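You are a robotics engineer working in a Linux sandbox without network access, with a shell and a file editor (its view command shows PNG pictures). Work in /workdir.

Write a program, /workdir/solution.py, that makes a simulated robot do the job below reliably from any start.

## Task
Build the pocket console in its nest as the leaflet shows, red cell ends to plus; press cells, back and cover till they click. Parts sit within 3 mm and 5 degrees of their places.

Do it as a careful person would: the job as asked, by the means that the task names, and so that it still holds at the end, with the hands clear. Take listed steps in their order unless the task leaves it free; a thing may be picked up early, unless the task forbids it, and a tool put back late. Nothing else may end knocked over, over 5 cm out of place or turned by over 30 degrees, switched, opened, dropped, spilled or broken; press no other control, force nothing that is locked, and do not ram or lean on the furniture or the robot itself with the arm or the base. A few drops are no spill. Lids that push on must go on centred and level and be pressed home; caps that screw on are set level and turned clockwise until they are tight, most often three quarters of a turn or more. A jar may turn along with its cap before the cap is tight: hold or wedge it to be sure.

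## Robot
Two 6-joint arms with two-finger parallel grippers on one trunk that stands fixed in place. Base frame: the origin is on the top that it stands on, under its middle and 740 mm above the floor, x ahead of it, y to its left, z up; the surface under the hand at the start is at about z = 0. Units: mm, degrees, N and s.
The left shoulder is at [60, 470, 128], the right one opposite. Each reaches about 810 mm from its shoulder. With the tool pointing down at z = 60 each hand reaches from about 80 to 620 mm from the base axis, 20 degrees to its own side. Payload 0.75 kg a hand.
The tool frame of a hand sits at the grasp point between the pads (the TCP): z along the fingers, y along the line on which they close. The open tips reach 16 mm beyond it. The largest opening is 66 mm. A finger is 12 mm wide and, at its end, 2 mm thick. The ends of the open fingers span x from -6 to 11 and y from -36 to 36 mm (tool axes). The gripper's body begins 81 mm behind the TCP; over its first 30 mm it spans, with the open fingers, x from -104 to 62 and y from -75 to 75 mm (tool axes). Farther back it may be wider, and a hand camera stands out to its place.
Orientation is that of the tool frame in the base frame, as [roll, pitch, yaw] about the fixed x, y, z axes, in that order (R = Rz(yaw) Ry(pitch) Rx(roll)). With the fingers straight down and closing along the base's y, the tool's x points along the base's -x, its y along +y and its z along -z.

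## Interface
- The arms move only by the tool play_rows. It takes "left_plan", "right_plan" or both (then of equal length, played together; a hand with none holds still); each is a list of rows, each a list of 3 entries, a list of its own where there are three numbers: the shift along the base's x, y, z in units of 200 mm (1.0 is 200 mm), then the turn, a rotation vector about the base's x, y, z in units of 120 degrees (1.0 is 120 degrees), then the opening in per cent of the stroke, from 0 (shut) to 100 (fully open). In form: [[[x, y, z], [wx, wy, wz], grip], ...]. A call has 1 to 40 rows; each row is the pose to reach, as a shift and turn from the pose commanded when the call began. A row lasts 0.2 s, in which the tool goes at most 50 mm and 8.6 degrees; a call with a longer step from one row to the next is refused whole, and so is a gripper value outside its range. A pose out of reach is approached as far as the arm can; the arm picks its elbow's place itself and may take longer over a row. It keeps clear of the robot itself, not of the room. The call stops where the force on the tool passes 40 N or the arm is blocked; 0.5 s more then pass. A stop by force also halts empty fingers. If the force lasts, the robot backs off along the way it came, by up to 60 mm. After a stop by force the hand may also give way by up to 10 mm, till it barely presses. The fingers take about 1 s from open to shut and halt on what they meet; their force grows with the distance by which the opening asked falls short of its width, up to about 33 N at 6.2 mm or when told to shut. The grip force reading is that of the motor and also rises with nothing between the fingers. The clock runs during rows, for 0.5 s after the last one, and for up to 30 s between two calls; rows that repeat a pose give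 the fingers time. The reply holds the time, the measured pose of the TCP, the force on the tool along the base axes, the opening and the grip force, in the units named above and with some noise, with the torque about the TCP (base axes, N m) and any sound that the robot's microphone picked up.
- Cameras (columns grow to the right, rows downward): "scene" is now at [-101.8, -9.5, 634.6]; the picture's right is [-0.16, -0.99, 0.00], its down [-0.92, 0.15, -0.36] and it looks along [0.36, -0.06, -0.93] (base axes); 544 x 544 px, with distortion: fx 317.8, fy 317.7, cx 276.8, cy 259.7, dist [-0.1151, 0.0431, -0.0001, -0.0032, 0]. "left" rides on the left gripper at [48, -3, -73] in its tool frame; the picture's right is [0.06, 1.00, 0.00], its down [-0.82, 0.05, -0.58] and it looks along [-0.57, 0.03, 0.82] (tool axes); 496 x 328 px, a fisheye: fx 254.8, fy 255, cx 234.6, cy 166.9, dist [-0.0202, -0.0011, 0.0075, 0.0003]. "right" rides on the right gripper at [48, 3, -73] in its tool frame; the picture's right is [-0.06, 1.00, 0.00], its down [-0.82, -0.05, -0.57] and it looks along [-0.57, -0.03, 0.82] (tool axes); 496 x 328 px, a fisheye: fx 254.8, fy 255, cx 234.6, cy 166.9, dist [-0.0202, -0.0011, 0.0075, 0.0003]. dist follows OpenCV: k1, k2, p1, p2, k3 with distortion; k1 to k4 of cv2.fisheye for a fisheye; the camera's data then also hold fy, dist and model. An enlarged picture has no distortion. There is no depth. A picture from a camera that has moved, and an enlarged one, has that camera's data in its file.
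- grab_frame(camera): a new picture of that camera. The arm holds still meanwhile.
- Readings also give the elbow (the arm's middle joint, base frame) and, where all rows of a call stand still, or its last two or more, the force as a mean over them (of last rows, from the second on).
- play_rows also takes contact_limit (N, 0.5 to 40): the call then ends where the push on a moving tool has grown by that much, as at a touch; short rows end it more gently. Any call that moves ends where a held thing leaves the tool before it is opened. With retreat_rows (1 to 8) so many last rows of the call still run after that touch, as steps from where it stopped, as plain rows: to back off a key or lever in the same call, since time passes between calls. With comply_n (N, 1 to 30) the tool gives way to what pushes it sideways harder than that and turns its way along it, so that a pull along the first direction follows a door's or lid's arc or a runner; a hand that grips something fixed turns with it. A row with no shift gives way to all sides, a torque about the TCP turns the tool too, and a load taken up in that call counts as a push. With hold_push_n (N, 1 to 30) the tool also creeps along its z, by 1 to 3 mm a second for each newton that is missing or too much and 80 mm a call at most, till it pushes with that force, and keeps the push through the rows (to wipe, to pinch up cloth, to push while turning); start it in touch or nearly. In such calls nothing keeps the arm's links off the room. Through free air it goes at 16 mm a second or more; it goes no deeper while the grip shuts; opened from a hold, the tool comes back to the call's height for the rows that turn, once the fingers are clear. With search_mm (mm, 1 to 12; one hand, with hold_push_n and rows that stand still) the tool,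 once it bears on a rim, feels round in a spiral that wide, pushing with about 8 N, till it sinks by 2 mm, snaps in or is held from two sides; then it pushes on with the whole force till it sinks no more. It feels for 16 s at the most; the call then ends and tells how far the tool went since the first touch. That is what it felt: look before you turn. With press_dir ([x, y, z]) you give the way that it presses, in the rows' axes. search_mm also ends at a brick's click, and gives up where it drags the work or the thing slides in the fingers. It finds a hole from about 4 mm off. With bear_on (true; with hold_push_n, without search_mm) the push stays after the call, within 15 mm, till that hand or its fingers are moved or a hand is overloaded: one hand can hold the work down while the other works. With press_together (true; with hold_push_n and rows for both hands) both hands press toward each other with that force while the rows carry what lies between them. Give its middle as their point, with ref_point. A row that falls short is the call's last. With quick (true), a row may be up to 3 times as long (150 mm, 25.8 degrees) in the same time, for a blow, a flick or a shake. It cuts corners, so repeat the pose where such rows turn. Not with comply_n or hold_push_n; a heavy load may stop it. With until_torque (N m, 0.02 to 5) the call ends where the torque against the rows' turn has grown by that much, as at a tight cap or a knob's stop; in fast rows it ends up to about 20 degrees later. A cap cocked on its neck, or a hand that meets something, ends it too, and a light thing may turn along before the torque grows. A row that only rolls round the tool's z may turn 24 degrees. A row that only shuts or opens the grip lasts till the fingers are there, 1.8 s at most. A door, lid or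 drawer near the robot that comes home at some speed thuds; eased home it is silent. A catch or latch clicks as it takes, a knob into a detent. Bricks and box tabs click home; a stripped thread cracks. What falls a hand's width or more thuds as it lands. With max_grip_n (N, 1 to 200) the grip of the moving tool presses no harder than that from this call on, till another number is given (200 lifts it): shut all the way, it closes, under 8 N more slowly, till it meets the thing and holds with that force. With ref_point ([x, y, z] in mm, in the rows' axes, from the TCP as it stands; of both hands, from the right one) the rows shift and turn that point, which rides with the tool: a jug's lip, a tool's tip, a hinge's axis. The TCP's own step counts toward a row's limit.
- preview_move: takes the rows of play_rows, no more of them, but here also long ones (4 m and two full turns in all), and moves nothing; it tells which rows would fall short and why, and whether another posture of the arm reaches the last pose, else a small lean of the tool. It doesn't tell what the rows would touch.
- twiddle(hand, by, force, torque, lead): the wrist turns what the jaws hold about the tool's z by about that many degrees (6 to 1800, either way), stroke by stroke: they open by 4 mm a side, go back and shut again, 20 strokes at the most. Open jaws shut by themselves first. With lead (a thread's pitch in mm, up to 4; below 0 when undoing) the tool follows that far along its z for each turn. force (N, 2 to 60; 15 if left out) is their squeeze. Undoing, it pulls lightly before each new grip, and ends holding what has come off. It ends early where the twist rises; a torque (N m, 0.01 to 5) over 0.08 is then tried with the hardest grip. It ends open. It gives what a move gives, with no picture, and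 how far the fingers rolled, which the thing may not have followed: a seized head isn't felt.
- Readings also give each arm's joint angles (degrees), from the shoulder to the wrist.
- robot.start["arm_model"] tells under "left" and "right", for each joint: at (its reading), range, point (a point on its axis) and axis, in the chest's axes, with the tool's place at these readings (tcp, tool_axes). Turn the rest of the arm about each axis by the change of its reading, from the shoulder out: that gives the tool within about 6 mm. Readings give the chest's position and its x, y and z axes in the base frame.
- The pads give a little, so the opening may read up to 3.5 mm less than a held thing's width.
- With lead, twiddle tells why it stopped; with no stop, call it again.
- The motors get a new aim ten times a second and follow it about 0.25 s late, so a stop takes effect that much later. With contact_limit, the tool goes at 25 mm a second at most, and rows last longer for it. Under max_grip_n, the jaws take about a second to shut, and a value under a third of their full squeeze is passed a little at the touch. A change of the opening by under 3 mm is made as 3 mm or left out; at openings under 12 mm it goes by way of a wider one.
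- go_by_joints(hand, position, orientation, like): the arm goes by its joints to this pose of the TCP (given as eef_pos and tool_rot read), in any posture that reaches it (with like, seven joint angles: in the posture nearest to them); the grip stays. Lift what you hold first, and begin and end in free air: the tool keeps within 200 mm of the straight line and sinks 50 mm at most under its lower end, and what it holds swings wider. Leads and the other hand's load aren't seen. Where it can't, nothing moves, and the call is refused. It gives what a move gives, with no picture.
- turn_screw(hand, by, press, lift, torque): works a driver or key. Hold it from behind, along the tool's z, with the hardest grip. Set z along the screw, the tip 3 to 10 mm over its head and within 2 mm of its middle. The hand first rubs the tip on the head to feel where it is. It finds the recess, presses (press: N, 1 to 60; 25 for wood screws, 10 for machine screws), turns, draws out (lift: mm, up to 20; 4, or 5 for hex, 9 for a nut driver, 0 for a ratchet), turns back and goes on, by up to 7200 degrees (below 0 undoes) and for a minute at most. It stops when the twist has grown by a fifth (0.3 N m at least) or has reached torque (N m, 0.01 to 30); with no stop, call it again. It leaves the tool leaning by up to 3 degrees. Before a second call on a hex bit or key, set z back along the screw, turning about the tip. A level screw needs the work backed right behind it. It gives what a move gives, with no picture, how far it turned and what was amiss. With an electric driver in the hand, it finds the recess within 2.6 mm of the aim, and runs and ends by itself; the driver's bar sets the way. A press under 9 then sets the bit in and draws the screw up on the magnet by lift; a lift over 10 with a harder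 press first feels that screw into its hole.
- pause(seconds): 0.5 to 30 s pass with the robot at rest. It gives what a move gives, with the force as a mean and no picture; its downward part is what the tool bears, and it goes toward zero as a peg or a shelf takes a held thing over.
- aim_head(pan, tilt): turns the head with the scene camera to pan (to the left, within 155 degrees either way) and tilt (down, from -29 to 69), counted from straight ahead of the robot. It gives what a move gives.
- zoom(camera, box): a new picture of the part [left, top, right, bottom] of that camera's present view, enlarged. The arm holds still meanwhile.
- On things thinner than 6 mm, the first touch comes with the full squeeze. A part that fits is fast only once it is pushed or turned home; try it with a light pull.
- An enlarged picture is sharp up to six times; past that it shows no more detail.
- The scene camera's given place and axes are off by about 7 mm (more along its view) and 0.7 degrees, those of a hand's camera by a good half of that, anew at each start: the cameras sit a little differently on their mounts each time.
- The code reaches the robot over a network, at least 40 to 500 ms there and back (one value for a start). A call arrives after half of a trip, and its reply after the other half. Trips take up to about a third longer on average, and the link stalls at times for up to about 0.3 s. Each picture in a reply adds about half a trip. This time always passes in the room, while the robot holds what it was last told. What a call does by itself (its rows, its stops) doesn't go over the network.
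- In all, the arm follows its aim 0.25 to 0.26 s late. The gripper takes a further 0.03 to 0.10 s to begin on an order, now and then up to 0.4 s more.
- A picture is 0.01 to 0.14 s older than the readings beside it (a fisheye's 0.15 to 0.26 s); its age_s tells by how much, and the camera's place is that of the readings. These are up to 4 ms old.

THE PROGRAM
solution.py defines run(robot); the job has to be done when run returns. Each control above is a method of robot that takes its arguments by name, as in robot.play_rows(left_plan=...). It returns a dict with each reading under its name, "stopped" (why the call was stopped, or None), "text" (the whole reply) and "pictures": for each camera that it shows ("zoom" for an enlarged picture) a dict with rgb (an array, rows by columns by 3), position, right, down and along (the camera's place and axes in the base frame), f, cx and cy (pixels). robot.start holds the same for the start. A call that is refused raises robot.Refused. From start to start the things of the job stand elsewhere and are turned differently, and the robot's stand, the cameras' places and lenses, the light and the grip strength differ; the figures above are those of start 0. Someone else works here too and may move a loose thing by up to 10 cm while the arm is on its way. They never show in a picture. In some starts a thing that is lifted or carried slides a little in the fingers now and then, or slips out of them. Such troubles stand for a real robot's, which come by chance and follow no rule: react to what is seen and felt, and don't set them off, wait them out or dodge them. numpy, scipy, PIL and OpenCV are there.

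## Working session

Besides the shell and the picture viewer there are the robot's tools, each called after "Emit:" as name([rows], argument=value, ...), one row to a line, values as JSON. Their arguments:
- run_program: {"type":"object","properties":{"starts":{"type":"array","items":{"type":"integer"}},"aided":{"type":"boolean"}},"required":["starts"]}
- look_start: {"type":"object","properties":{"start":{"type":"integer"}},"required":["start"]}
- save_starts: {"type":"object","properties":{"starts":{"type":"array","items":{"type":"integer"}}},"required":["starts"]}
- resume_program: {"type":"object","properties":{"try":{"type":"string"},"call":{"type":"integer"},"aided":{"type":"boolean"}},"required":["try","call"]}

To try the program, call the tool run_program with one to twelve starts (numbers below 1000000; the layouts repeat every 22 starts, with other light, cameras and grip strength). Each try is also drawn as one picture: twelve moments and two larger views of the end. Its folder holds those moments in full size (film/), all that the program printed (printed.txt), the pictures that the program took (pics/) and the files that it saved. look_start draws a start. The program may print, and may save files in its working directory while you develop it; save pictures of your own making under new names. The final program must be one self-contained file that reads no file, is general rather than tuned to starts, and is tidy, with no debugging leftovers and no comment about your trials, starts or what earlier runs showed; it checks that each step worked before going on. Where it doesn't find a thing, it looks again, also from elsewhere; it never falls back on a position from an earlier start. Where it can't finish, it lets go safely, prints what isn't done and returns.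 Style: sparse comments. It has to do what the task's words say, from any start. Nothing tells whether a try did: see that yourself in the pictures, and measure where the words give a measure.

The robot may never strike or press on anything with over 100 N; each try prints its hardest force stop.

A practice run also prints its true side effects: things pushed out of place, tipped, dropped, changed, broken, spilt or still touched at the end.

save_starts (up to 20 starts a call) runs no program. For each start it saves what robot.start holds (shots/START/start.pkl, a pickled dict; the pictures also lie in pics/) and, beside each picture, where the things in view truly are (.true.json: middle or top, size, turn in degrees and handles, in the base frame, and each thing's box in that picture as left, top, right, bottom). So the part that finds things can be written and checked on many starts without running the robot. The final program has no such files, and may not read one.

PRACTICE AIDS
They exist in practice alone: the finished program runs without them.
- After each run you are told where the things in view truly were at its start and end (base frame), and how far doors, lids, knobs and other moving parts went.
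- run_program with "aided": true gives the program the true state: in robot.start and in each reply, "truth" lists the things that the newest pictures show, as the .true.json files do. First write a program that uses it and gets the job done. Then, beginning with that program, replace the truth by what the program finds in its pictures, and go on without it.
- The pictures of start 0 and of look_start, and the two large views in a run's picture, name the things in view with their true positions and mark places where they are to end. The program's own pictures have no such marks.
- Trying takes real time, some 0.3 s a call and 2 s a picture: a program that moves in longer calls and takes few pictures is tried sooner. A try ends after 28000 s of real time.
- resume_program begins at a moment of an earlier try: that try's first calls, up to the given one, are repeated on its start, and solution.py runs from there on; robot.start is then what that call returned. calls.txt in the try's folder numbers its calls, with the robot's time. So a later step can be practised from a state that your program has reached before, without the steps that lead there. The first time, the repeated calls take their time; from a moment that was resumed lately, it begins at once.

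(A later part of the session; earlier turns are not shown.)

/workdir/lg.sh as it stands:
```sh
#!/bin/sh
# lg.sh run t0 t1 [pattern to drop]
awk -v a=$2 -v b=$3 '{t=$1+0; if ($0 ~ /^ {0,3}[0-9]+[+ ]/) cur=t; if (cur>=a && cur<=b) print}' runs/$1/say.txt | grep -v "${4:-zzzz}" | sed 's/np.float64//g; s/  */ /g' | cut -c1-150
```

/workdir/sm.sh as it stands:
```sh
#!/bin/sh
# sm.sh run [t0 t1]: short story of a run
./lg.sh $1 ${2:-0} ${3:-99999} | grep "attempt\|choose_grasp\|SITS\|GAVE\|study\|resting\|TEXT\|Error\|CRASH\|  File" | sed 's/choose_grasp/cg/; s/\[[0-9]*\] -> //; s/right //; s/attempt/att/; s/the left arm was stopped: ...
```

```bash
cd /workdir && n=$(grep -n "choose_grasp left back" runs/022_start15/say.txt | head -1 | cut -d: -f1); sed -n "$n,+32p" runs/022_start15/say.txt | grep -v "align\|creep" | sed 's/  */ /g' | cut -c1-130; echo; ./sm.sh 022_start5 0 9999 120 | grep -A22 "cg right shoulder" | head -34; echo; ./sm.sh 022_start11 1050 9999 120
```

```text
1231+0 #238 choose_grasp left back [0] -> (grip57.8/10 <0.0 0.0 8.0 l180> 66)
1236 #239 obs left board tray 0.9 251 [-0.49 0.28 0.19 -0.37 -0.19 0.14] [ 0.22 -0.03 0.02]
1244+7 #240 guide <204.1 198.4 12.5 l180> [6] -> 0.24 [-0. -0.33 -0.24] [0.2 0.2 0.3]
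 in hand #241 True [0.93, 0.94] [-0.06 -0.17 -0.31 -0.16 0.1 -0.07] at [-0.3 -0.17 -0.48] hold z -0.17 w 57.4
1252+5 #241 guide <204.0 198.6 17.6 l180> [4] -> -0.54 [ 0.11 -0.21 -0.54] [-1.1 -0.4 -0. ]
1231+28 #241 pick left back [19] -> None
 in hand #242 True [0.9, 0.91] [0.05 0.08 0.03 0.11 0.18 0.01] at [-0.25 -0.09 -0.45] hold z -0.17 w 57.4
 EXTRA {} stopped in row 20 (left hand): the held thing left the tool; the commanded pose is now the measured one
1259+6 #242 seat left <0.0 0.0 31.8 l0> [1] -> !! the left arm was stopped: stopped in row 20 (left hand): the held thing left the
1231+34 #242 attempt back [20] -> !! the left arm was stopped: stopped in row 20 (left hand): the held thing left the tool; the co
1265+4 #242 recover [3] -> None
1269+4 #247 look_round [1] -> !! the face was not found
1273+11 #247 recover [1] -> None
1284+0 #251 look_round [0] -> !! the face was not found
1284+10 #251 recover [1] -> None
1293+0 #255 look_round [0] -> !! the face was not found
1293+9 #255 recover [1] -> None
1302+0 #259 look_round [0] -> !! the face was not found
 WALL 1944 cpu 152
1231+71 #259fit_in back [27] -> !! the face was not found
GAVE UP back the face was not found

 657+0 #157 cg right shoulder key (grip7.75/6.5 <0.0 0.0 4.8 l180> 16)
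 657+5 #159 att shoulder key !! the right shoulder key is not where it was
 669+19 #168 study shoulder key [ 91.49 -299.85 14.78] True
 688+0 #168 resting right shoulder key <108.2 -270.0 7.5 l60>
 688+0 #168 resting right shoulder key <115.8 -272.0 7.5 l60>
 688+0 #168 cg right shoulder key (grip9.4/4.7 <-1.5 -0.0 4.7 l90> 13)
 669+45 #170 att shoulder key !! the fingers did not get round the right shoulder key
 722+20 #179 study shoulder key [ 77.53 -301.31 7.93] True
 742+0 #179 resting right shoulder key <108.3 -269.9 7.4 l60>
 742+0 #179 cg right shoulder key (grip9.4/4.7 <-1.5 -0.0 4.7 l90> 13)
 722+48 #181 att shoulder key !! the fingers did not get round the right shoulder key
 777+20 #190 study shoulder key [ 78.06 -301.24 8.09] True
 798+0 #190 resting right shoulder key <115.9 -271.8 7.4 l60>
 798+0 #190 cg right shoulder key (grip9.4/4.7 <-1.5 0.0 4.7 l90> 13)
 777+46 #192 att shoulder key !! the fingers did not get round the right shoulder key
 830+21 #201 study shoulder key [ 77.87 -301.12 8.01] True
 851+0 #201 resting right shoulder key <115.9 -271.7 7.4 l60>
 851+0 #201 cg right shoulder key (grip9.4/4.7 <-1.5 0.0 4.7 l90> 13)
 830+48 #203 att shoulder key !! the fingers did not get round the right shoulder key
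GAVE UP shoulder key the fingers did not get round the right shoulder key
 886+0 #203 cg oval pad (grip14.7/4.9 <0.0 0.0 3.5 l180> 23)
 937 #215 SITS oval pad [0.7 0.4] [-0.2 0.7 0.4 0.3 -0.1 0.2] 0.98 
 886+52 #215 att oval pad True
 937+0 #215 cg round pad (grip25.1/5 <0.0 0.0 3.9 l180> 33)
 996 #227 SITS round pad [0.4 0.5] [-0.3 -0.3 0.5 0.1 -0. 0.1] 0.9 
 937+59 #227 att round pad True
1030+0 #234 cg left board (grip48/0.8 <0.0 0.0 -0.9 l180> 56)
1090 #246 SITS board [1.5 0.4] [ 1.4 -0.6 0.4 0. 0.3 0.1] 0.89 
 996+94 #246 att board True
1090+0 #246 cg left far cell (grip10/0 <0.0 0.0 -2.0 l180> 18)
 TEXT heard: snap
1143 #260 SITS far cell [0.5 0.5] [ 0.4 -0.3 0.3 -1.6 0. 0.1] 0.92 C
1090+52 #260 att far cell True
1143+0 #260 cg left near cell (grip10/0 <0.0 0.0 -2.0 l180> 18)

1064 #203 SITS board [0.8 1. ] [ 0.8 -0.2 1. -0.5 0.1 -0.2] 0.88 
1064+0 #203 cg left far cell (grip10/0 <0.0 0.0 -2.0 l180> 18)
1138 #217 SITS far cell [0.3 1.1] [ 0.1 0.2 1.1 0. -0. 0.3] 0.95 
 TEXT heard: snap
1173 #221 SITS far cell [1.8 1.7] [-0.7 1.7 1.7 -0. 0. 0.6] 0.83 C
1064+108#221 att far cell True
1173+0 #221 cg left near cell (grip10/0 <0.0 0.0 -2.0 l180> 18)
 TEXT heard: snap
1255 #235 SITS near cell [0.6 1.1] [ 0.5 -0.3 1.1 -0.1 0. -0.1] 0.94 C
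1173+82 #235 att near cell True
1255+0 #235 cg left back (grip57.8/10 <0.0 0.0 8.0 l180> 66)
 TEXT heard: snap
1325 #248 SITS back [0.4 2.1] [ 0.4 -0.1 2.1 -0.2 0.1 -0. ] 0.95 C
1354 #252 SITS back [0.4 1.9] [ 0.4 -0.1 1.9 -0.2 0.1 0.1] 0.96 C
1255+99 #252 att back True
1354+0 #252 cg left cover (grip46.4/5.7 <0.0 0.0 4.4 l180> 54)
1419 #264 SITS cover [0.9 2.1] [ 0.9 0.2 2.1 -0. 0.1 0.2] 0.96 
 TEXT heard: snap
1450 #268 SITS cover [0.6 0.8] [ 0.5 0.3 0.8 -0. 0.1 0.1] 0.95 C
1354+96 #268 att cover True
```

```bash
cd /workdir && wc -l src/*.py && cat src/f_arm.py && cat src/c_cam.py
```

```text
    85 src/a_geom.py
    40 src/b_kin.py
    55 src/c_cam.py
   311 src/d_shape.py
    82 src/d_tint.py
   175 src/e_models.py
    91 src/e_pose.py
   420 src/f_arm.py
   286 src/g_bench.py
   113 src/h_parts.py
   137 src/i_plan.py
   267 src/j_job.py
  2062 total


# ---------------------------------------------------------------- the arms

class Trouble(Exception):
    """A step did not work out."""


class NoWay(Trouble):
    """A move was not begun, because it cannot be made."""


TIP = pose([3.7, 0, 15.3], rot([0, 0.4, 0]))


def approach(hand):
    """The way in which a hand comes up to its work."""
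    return hand[:3, 2] if slant(hand) > 28 else np.array([0, 0, -1.0])


class Calibration:
    """Kalman filter for the errors of the arms and the head, and for where the fixtures stand."""

    def __init__(self):
        self.x, self.P, self.slots = np.zeros(0), np.zeros((0, 0)), {}

    def enter(self, key, value, spread):
        if key not in self.slots:
            self.slots[key] = slice(len(self.x), len(self.x) + len(value))
            self.x, self.P = np.r_[self.x, value], block_diag(self.P, np.eye(len(value)))
        slot = self.slots[key]
        self.P[slot], self.P[:, slot] = 0, 0
        self.x[slot], self.P[slot, slot] = value, np.diag(np.square(spread))

    def of(self, key):
        return self.x[self.slots[key]]

    def miss(self, eye, fixture, seen, centre, x):
        """How far the fixture's place is from where the eye saw it, and how that changes with the estimate."""
        def at(x):
            return gap(eye.posed(x[self.slots[eye]]) @ seen @ centre, fixture.posed(x[self.slots[fixture]]) @ centre)

        r, J = at(x), np.zeros((6, len(x)))
        for k in np.r_[self.slots[eye], self.slots[fixture]]:
            J[:, k] = (at(x + 0.01 * (np.arange(len(x)) == k)) - r) / 0.01
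        return r, J

    def doubt(self, eye, fixture):
        J = self.miss(eye, fixture, inv(eye.T) @ fixture.T, np.eye(4), self.x)[1]
        return np.sqrt(np.trace((J @ self.P @ J.T)[:3, :3]))

    def observe(self, eye, fixture, found):
        """Takes in a fit of a fixture; what the errors do not explain becomes the eye's trim for that place."""
        seen, centre = inv(eye.T) @ found.T, shift(*apply(inv(found.T), found.centre))
        slot, x, eye.trim = self.slots[fixture], self.x, np.zeros(3)
        self.P[slot, slot] += np.diag(np.square([0.15, 0.15, 0.02, 0.05]))
        noise = 2 * found.doubt + np.diag(np.square([0.3, 0.3, 0.3, 0.12, 0.12, 0.12]))
        for _ in range(2):
            r, J = self.miss(eye, fixture, seen, centre, x)
            r = r + J @ (self.x - x)
            S = J @ self.P @ J.T + noise
            surprise = r @ np.linalg.solve(S, r)
            gain = self.P @ J.T @ np.linalg.inv(S + noise * max(0.0, surprise / 12 - 1))
            x = self.x - gain @ r
        self.x, self.P = x, self.P - gain @ J @ self.P
        eye.trim = np.linalg.solve(np.eye(3) + found.doubt[:3, :3] / 0.8 ** 2, self.miss(eye, fixture, seen, centre, x)[0][:3])


class Eye:
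    """Something that carries a camera."""

    def __init__(self, robot, name, calibration, picture):
        self.robot, self.name, self.calibration = robot, name, calibration
        self.lens, self.camera, self.trim = View(picture), np.eye(4), np.zeros(3)

    @property
    def T(self):
        return self.posed(self.calibration.of(self))

    def picture(self, point=None, radius=0.0):
        """The whole picture, or an enlarged one of a ball round a point; taken again while the arm still settles."""
        lens = self.lens
        for _ in range(3):
            before = self.T
            if point is None:
                reply = self.robot.grab_frame(camera=self.name)
            else:
                lens.T = before @ self.camera
                half = np.clip(radius * scale(lens, point), lens.size[0] / 12, lens.size.min() / 2 - 1)
                u, v = np.clip(lens.project(point), half, lens.size - half)
                reply = self.robot.zoom(camera=self.name, box=[float(e) for e in (u - half, v - half, u + half, v + half)])
            self.read(reply)
            if np.linalg.norm(gap(before, self.T)[:3]) < 0.35:
                break
        return self.placed(View(reply["pictures"][self.name if point is None else "zoom"]))

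    def read(self, reply):
        """Takes in the readings that come with a reply."""


class Head(Eye):
    def __init__(self, robot, calibration):
        robot.aim_head(pan=0, tilt=68)
        super().__init__(robot, "scene", calibration, robot.grab_frame(camera="scene")["pictures"]["scene"])
        self.mount = self.lens.T
        calibration.enter(self, np.zeros(6), [7, 7, 9, 0.7, 0.7, 0.7])

    def posed(self, errors):
        return shift(*self.trim) @ nudge(self.mount, errors)

    def placed(self, view):
        view.T, view.own = self.T, []
        return view


class Play:
    """A cloud of guesses at each joint's dead band, narrowed by how the joints answer small commands."""

    BAND = np.array([0.28, 1.05, 0.5, 0.14, 0.25, 0.15])
    CREEP = np.array([0.085, 0.03, 0.1, 0.2, 0.12, 0.2])
    random = np.random.default_rng(0)

    def __init__(self, middle, turning):
        self.turning = turning
        self.middle = middle + self.scatter([0.035, 0.1, 0.07, 0.04, 0.07, 0.07], 0.13)
        self.band = self.BAND * (1 + self.scatter([0.2, 0.08, 0.15, 0.2, 0.25, 0.2], 0))

    def scatter(self, each, turned):
        noise = self.random.normal(size=(200, 9))
        return noise[:, :6] * each + turned * noise[:, 6:] @ self.turning.T

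    def motion(self, lag):
        beyond = lag[..., None, :] - self.middle
        return beyond - (1 - self.CREEP) * np.clip(beyond, -self.band, self.band)

    def learn(self, lag, moved):
        guessed = self.motion(lag) + self.scatter(0.035, 0.035)
        state = np.c_[self.middle, self.band]
        a, b = state - state.mean(0), guessed - guessed.mean(0)
        state += (moved - guessed) @ np.linalg.solve(b.T @ b, b.T @ a)
        self.middle, self.band = state[:, :6] + self.scatter(0.04, 0.045), np.maximum(state[:, 6:], 0.04)

    def best(self, lag, coupling, slopes, goal):
        """The change of the first three joints' commands that comes nearest to a goal for slopes @ motion."""
        wanted = np.linalg.solve(slopes[:3] @ coupling, goal[:3])
        mean, spread = (self.middle.mean(0) - lag)[:3] + wanted, np.diag((self.BAND[:3] + np.abs(wanted) / 2) ** 2)
        for _ in range(6):
            tries = self.random.multivariate_normal(mean, spread, 100)
            misses = self.motion(lag + tries @ coupling.T) @ slopes.T - goal
            cost = np.sum(misses.mean(1) ** 2 + 0.4 * misses.var(1), 1) + 0.1 * np.sum(tries ** 2, 1)
            best = tries[np.argsort(cost)[:12]]
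            mean, spread = best[:4].mean(0), 1.5 * np.cov(best.T)
        return best[0]


class Arm(Eye):
    """Moves one hand in the calibrated frame, making up for each joint's sag and friction."""

    FRICTION = np.array([0.2, 1.0, 0.38, 0.08, 0.12, 0.12])
    STIFFNESS = np.array([130.0, 130.0, 227.0, 78.0, 100.0, 20.0])
    HULL = np.array([ball for s in SIGNS for ball in ((-4, s * 35, -46, 141), (-13, s * 34, -109, 168))])

    def __init__(self, robot, name, calibration, tray):
        start = robot.start
        super().__init__(robot, name, calibration, start["pictures"][name])
        chest = pose(start["chest position"], Rotation.from_matrix(np.array(start["chest axes"]).T).as_matrix())
        self.chain = Chain(start["arm_model"][name], chest)
        self.base, self.tray = self.chain.point[1], tray
        self.stand_by = shift(205, np.sign(self.base[1]) * 330, 170) @ DOWN
        calibration.enter(self, np.zeros(12), [0.8, 0.6, 0.4, 3, 3, 3, 0.4, 0.4, 0.6, 0.25, 0.25, 0.25])
        self.play, self.lost, self.calibrated, self.clicked = None, True, False, False
        self.read(start)
        self.camera = inv(self.tool @ TIP) @ self.lens.T
        self.command, self.opening, self.squeeze, self.load = self.tool, 66, 15.0, None

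    def read(self, reply):
        name = self.name
        self.tool = pose(reply[name + "_eef_pos"],
                         Rotation.from_euler("xyz", reply[name + "_tool_rot"], degrees=True).as_matrix())
        self.q = self.chain.ik(self.tool, np.array(reply[name + "_joint angles"])[self.chain.live])
        self.width = reply[name + "_grip_width"]
        self.clicked |= any(sound in str(reply.get("heard")) for sound in ("click", "snap"))

    def placed(self, view):
        view.T, view.own = self.T @ self.camera, [(jaws(round(2 * self.width) / 2), self.T)]
        return view

    def errors(self, errors=None):
        errors = self.calibration.of(self) if errors is None else errors
        return errors[:6], TIP @ nudge(np.eye(4), errors[6:])

    def posed(self, errors=None, q=None):
        offsets, tip = self.errors(errors)
        return shift(*self.trim) @ self.chain.fk((self.q if q is None else q) + offsets) @ tip

    def solve(self, T, near=None, margin=8):
        """Joint readings that put the hand at T with the wrist unflipped, or None."""
        offsets, tip = self.errors()
        tool = shift(*-self.trim) @ T @ inv(tip)
        if near is None:
            out = tool[:3, 3] - 220 * tool[:3, 2] - self.base
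            waist = self.chain.at[0] + self.chain.axis[0, 2] * wrap(np.degrees(
                np.arctan2(out[1], out[0]) - np.arctan2(*(self.chain.point[4] - self.base)[1::-1])))
            near = np.array([waist, 0.0, 110.0, 0.0, 70.0, 0.0])
            axis = self.chain.forward(near)[1][3:, 5]
            level = between(tool[:3, 2], self.chain.fk(near)[:3, 2]) @ tool[:3, :3]
            near[5] = rotvec(level @ self.chain.fk(near)[:3, :3].T) @ axis
        q = self.chain.ik(tool, near + offsets)
        if np.abs(gap(self.chain.fk(q), tool)).max() > 0.01:
            return None
        q = wrap(q - offsets)
        within = np.all((q > self.chain.range[:, 0] + margin) & (q < self.chain.range[:, 1] - margin))
        return q if within and abs(q[3]) < 110 - 2 * margin and min(q[2], q[4]) > 6 + 2 * margin else None

    def above(self, T, height):
        """The pose that much higher, set more upright where the arm's reach asks for it."""
        upright = pose(T[:3, 3], between(T[:3, 2], [0, 0, -1.0]) @ T[:3, :3])
        poses = [shift(z=height) @ blend(T, upright, s) for s in (0, 0.3, 0.6, 1)]
        return next((P for P in poses if self.solve(P, margin=3) is not None), poses[0])

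    def joints(self, T, near=None):
        q = self.solve(T, near, margin=2)
        if q is None:
            raise NoWay(f"the {self.name} arm cannot reach {np.round(T[:3, 3])}")
        return q

    def route(self, poses, q=None):
        """Joint readings through the poses that keep the fingertips on straight lines."""
        path = [self.q if q is None else q]
        for T in poses:
            a = path[-1]
            b = self.joints(T, a if np.linalg.norm(gap(self.posed(q=a), T)[3:]) < 30 else None)
            A, B = (apply(self.chain.fk(end), TIP[:3, 3]) for end in (a, b))
            length = np.linalg.norm(B - A)
            steps = np.linspace(0, 1, 2 + int(max(length / (14 if self.load else 30), np.abs(b - a).max() / 7)))
            for s in np.r_[steps[1:-1], 0.15 * steps[-2] + 0.85]:
                q = a + s * (b - a)
                on_line = pose(A + s * (B - A), (self.chain.fk(q) @ TIP)[:3, :3])
                path.append(self.chain.ik(on_line @ inv(TIP), q))
            path.append(b)
        return path[1:]

    def batches(self, poses):
        """Cuts commanded poses into the rows of calls."""
        steps, start, last = [], self.command, self.command
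        for T in poses:
            d = gap(last, T)
            n = int(max(np.linalg.norm(d[:3]) / 48, np.linalg.norm(d[3:]) / 8.4)) + 1
            steps, last = steps + [blend(last, T, (i + 1) / n) for i in range(n)], T
        while steps:
            rows = []
            while steps and len(rows) < 40 and not (rows and np.linalg.norm(rows[-1][1]) > 1.37):
                last = steps.pop(0)
                d = gap(start, last)
                rows.append([(d[:3] / 200).tolist(), (d[3:] / 120).tolist(), self.opening / 0.66])
            start = last
            yield {self.name + "_plan": rows}, last

    def lead(self, q):
        """By how much the joints' commands exceed their readings when friction bears none of the arm's weight."""
        reach = np.linalg.norm((self.chain.fk(q)[:3, 3] - self.base)[:2])
        return np.array([0, -0.5 - 0.0017 * reach, -0.3, 0, 0.02, 0])

    def at_rest(self, q):
        return self.chain.fk(q + self.lead(q))

    def send(self, poses):
        for plan, self.command in self.batches(poses):
            reply = self.robot.play_rows(max_grip_n=self.squeeze, **plan)
            self.read(reply)
            if reply["stopped"]:
                self.command, self.lost, self.play = self.tool, True, None
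                raise Trouble(f"the {self.name} arm was stopped: {reply['stopped']}")

    def leeway(self, q):
        """About how far the hand keeps from where the robot will not let it go, next to its own foot."""
        away = apply(self.chain.fk(q) @ TIP, self.HULL[:, :3]) - [*self.base[:2], 30]
        away[:, 2] = np.maximum(away[:, 2], 0)
        return np.min(np.linalg.norm(away, axis=1) - self.HULL[:, 3])

    def can_follow(self, path):
        """Asks the robot whether its own body is out of the way along these readings, and just beside them."""
        rows, turned = [], np.zeros(3)
        for q in path[::-1 - len(path) // 40][::-1]:
            T = self.at_rest(q)
            margin = np.r_[3 * unit((self.base - T[:3, 3])[:2]), -2] * min(1.0, np.abs(q - self.q).max() / 30)
            d = gap(self.command, shift(*margin) @ T)
            turned = min(d[3:], d[3:] - 360 * unit(d[3:]), key=lambda same: np.linalg.norm(same - turned))
            rows.append([(d[:3] / 200).tolist(), (turned / 120).tolist(), self.opening / 0.66])
        return "fall short" not in self.robot.preview_move(**{self.name + "_plan": rows})["text"]

    def keep_up(self, aim):
        if np.abs(self.q - aim).max() > 4:
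            self.command, self.lost = self.at_rest(self.q), True
            raise Trouble(f"the {self.name} arm fell short")

    def regain(self):
        """Commands the present pose outright, in free air, so that the command is known again."""
        T = self.at_rest(self.q)
        like = np.zeros(7)
        like[self.chain.live] = self.q
        self.read(self.robot.go_by_joints(hand=self.name, position=T[:3, 3].tolist(), like=like.tolist(),
                                          orientation=Rotation.from_matrix(T[:3, :3]).as_euler("xyz", True).tolist()))
        self.command, self.lost, self.play = T, False, None

    def follow(self, path):
        """Goes along joint readings, leaning into each joint's friction on the way and easing off at the end."""
        aims, way, last = [], np.zeros(6), self.q
        for q in path:
            way = np.where(np.abs(q - last) > 0.012, np.sign(q - last), way)
            aims.append(self.chain.fk(q + self.lead(q) + way * self.FRICTION))
            last = q
        self.play = None
        self.send(aims + aims[-1:] + [self.chain.fk(last + self.lead(last) + way * self.FRICTION * [0, 0.6, 0, 0, 0, 0])])
        self.keep_up(last)

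    def move(self, *poses):
        self.follow(self.route(poses))

    def slopes(self):
        """The fingertips' motion for each joint."""
        tool, J = self.chain.forward(self.q)
        J[:3] += np.radians(np.cross(J[3:].T, tool[:3, :3] @ TIP[:3, 3]).T)
        return J

    def wind(self, force):
        """How far the joints' commands must lead for the fingertips to exert a force."""
        return np.degrees(np.degrees(force @ self.slopes()[:3])) / 1000 / self.STIFFNESS

    def left(self, T):
        """The shift of the load, or of the empty fingertips, that is left till the hand is at T."""
        point = self.load.local if self.load else np.eye(4)
        return gap(self.T @ point, T @ point)[:3]

    def align(self, T, within):
        """Turns the hand like T; the robot follows turns only to some tenths of a degree."""
        for _ in range(5):
            miss = gap(self.T, T)[3:]
            if abs(miss[2]) < within and np.linalg.norm(miss[:2]) < within + 0.6:
                return
            self.play = None
            self.send([nudge(self.command @ TIP, np.r_[np.zeros(3), miss]) @ inv(TIP)] * 2)
            self.keep_up(self.chain.ik(self.command, self.q))

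    def step(self, move, T, force=np.zeros(3), least=-np.inf):
        """Shifts the fingertips a little, turned like T; learns from it if they made the least share of the move."""
        before, slopes, wind = self.q, self.slopes(), self.wind(force)
        aim = self.chain.ik(self.command, before)
        rates = np.linalg.inv(self.chain.forward(aim)[1])
        self.play = self.play or Play(self.lead(before), rates[:, 3:])
        shifting = np.linalg.inv(rates[:3, :3])
        weights = np.r_[1, 1, 0.85, np.full(3, 0.1 + (self.load.shape.size / 200 if self.load else 0))]
        goal = np.r_[move, np.clip(gap(self.T, T)[3:], -1, 1)]
        change = self.play.best(aim - before - wind, rates[:, :3] @ shifting, weights[:, None] * slopes, weights * goal)
        self.send([shift(*shifting @ change) @ self.command] * 2)
        aim = self.chain.ik(self.command, before) - wind
        self.keep_up(aim - self.lead(before))
        if slopes[:3] @ (self.q - before) @ move / (move @ move + 1e-6) > least:
            self.play.learn(aim - before, self.q - before)

    def creep(self, T, within=(0.4, 0.7), pace=3.0, tries=14):
        """Steps to T through free air, keeping to the line of approach."""
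        axis = approach(T)
        for _ in range(tries):
            left = self.left(T)
            along, across = left @ axis, left - (left @ axis) * axis
            if np.linalg.norm(across) < within[0] and abs(along) < within[1]:
                break
            on = np.clip(0.75 * along, -pace, pace) * np.clip(2 - np.linalg.norm(across) / (within[0] + 0.6), 0, 1)
            self.step(np.clip(across, -4, 4) + on * axis, T)

    def guide(self, T, bound=0.0, pace=1.5):
        """Goes to T along the line of approach, unless something stops the hand; gives the way that is left.

        Over the last stretch, as long as bound, it lets itself be led a little to the side.
        """
        axis = approach(T) * np.sign(self.left(T) @ approach(T))
        force, along = 0.0, self.left(T) @ axis
        while along > 0.4 and force < 2.5:
            across, before = np.clip(self.left(T) - along * axis, -1.2, 1.2), along
            if along < bound:
                across *= max(0.0, 1 - 0.5 / (np.linalg.norm(across) + 1e-6))
            self.step(across + min(along + 0.1, pace) * axis, T, force * axis, 0.2)
            along = self.left(T) @ axis
            force = force + 0.7 if before - along < 0.3 else max(0.0, force - 0.4 * (before - along))
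        self.step(np.zeros(3), T, least=np.inf)
        return self.left(T) @ axis

    def push(self):
        """Winds the joints up so that the fingertips press straight down by some newtons more."""
        aim = self.chain.ik(self.command, self.q)
        self.send([self.chain.fk(aim + self.wind([0, 0, -force])) for force in (1.0, 2.0, 3.0)])

    def set_opening(self, width):
        width = int(np.clip(round(width), 0, 66))
        if width != self.opening:
            self.opening = width
            self.send([self.command] * 3)

    def find_fingers(self):
        """Measures how the camera sits on the hand."""
        views = []
        for width in (66, 24):
            self.set_opening(width)
            tips = [apply(self.T, [0, y, -4]) for y in ((-33, 33) if width > 30 else (0,))]
            views.append([self.picture(tip, 24) for tip in tips])
            for view in views[-1]:
                view.T = self.camera
        spread, guesses = (5, 5, 5, 0.4, 0.4, 0.4), []
        for start in product(range(-6, 7, 3), repeat=3):
            T = fit(views[0], jaws(66), shift(*start), reach=3, spread=spread, prior=np.eye(4), count=100).T
            guesses.append([fit(group, jaws(width), T, reach=1, spread=spread, prior=np.eye(4), centre=np.zeros(3))
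                            for group, width in zip(views, (66, 24))])
        fits = max(guesses, key=lambda pair: pair[0].score + pair[1].score)
        if min(found.score for found in fits) < 0.6:
            raise Trouble(f"the {self.name} fingers were not made out")
        weights = [np.linalg.inv(found.doubt) for found in fits]
        mean = np.linalg.solve(sum(weights), sum(w @ gap(np.eye(4), found.T) for w, found in zip(weights, fits)))
        self.camera = inv(nudge(np.eye(4), mean)) @ self.camera
        self.set_opening(66)


# ---------------------------------------------------------------- pictures

class View:
    """A picture with its lens; T is the camera's pose in the frame that is worked in."""

    def __init__(self, data):
        self.rgb = np.asarray(data["rgb"])
        self.f = np.array([data["f"], data.get("fy", data["f"])], float)
        self.c = np.array([data["cx"], data["cy"]], float)
        self.k = np.asarray(data["dist"], float) if "dist" in data else None
        self.fisheye = data.get("model") == "fisheye"
        u, _, v = np.linalg.svd(np.array([data["right"], data["down"], data["along"]], float).T)
        self.T = pose(data["position"], u @ v)
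        self.size, self.slopes = np.array(self.rgb.shape[1::-1]), {}

    def pixel(self, local):
        xy = local[..., :2] / np.maximum(local[..., 2:], 1e-3)
        if self.k is not None:
            k, r2 = self.k, np.sum(xy ** 2, -1, keepdims=True) + 1e-12
            if self.fisheye:
                a = np.arctan(np.sqrt(r2))
                xy = xy / np.sqrt(r2) * a * (1 + k[0] * a ** 2 + k[1] * a ** 4 + k[2] * a ** 6 + k[3] * a ** 8)
            else:
                cross = 2 * xy[..., :1] * xy[..., 1:]
                xy = xy * (1 + k[0] * r2 + k[1] * r2 ** 2) + cross * k[[2, 3]] + (r2 + 2 * xy ** 2) * k[[3, 2]]
        return xy * self.f + self.c

    def project(self, points):
        return self.pixel(apply(inv(self.T), points))

    def rays(self, pixels):
        xy = (np.asarray(pixels, float) - self.c) / self.f
        if self.k is not None:
            flat = xy.reshape(-1, 1, 2)
            undo = cv2.fisheye.undistortPoints if self.fisheye else cv2.undistortPoints
            xy = undo(flat, np.eye(3), self.k).reshape(xy.shape)
        return unit(np.concatenate([xy, np.ones_like(xy[..., :1])], -1)) @ self.T[:3, :3].T

    def on_level(self, pixels, z):
        d = self.rays(pixels)
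        return self.T[:3, 3] + d * (z - self.T[2, 3]) / np.minimum(d[..., 2:], -1e-3)

    def inside(self, pixels, margin=0):
        return np.all((pixels >= margin) & (pixels <= self.size - 1 - margin), -1)

    def gradients(self, blur):
        """Colour gradients at a blur, evened out over enlargement and shade."""
        blur = max(blur, np.clip(self.f[0] / 900, 0.9, 2.0))
        if blur not in self.slopes:
            smooth = cv2.GaussianBlur(self.rgb.astype(np.float32), (0, 0), blur)
            gain = blur / 0.9 * np.clip(100 / (smooth.mean(2, keepdims=True) + 1), 1, 3) ** 0.5
            self.slopes[blur] = [cv2.Sobel(smooth, -1, 1 - k, k) / 8 * gain.astype(np.float32) for k in (0, 1)]
        return self.slopes[blur]
```

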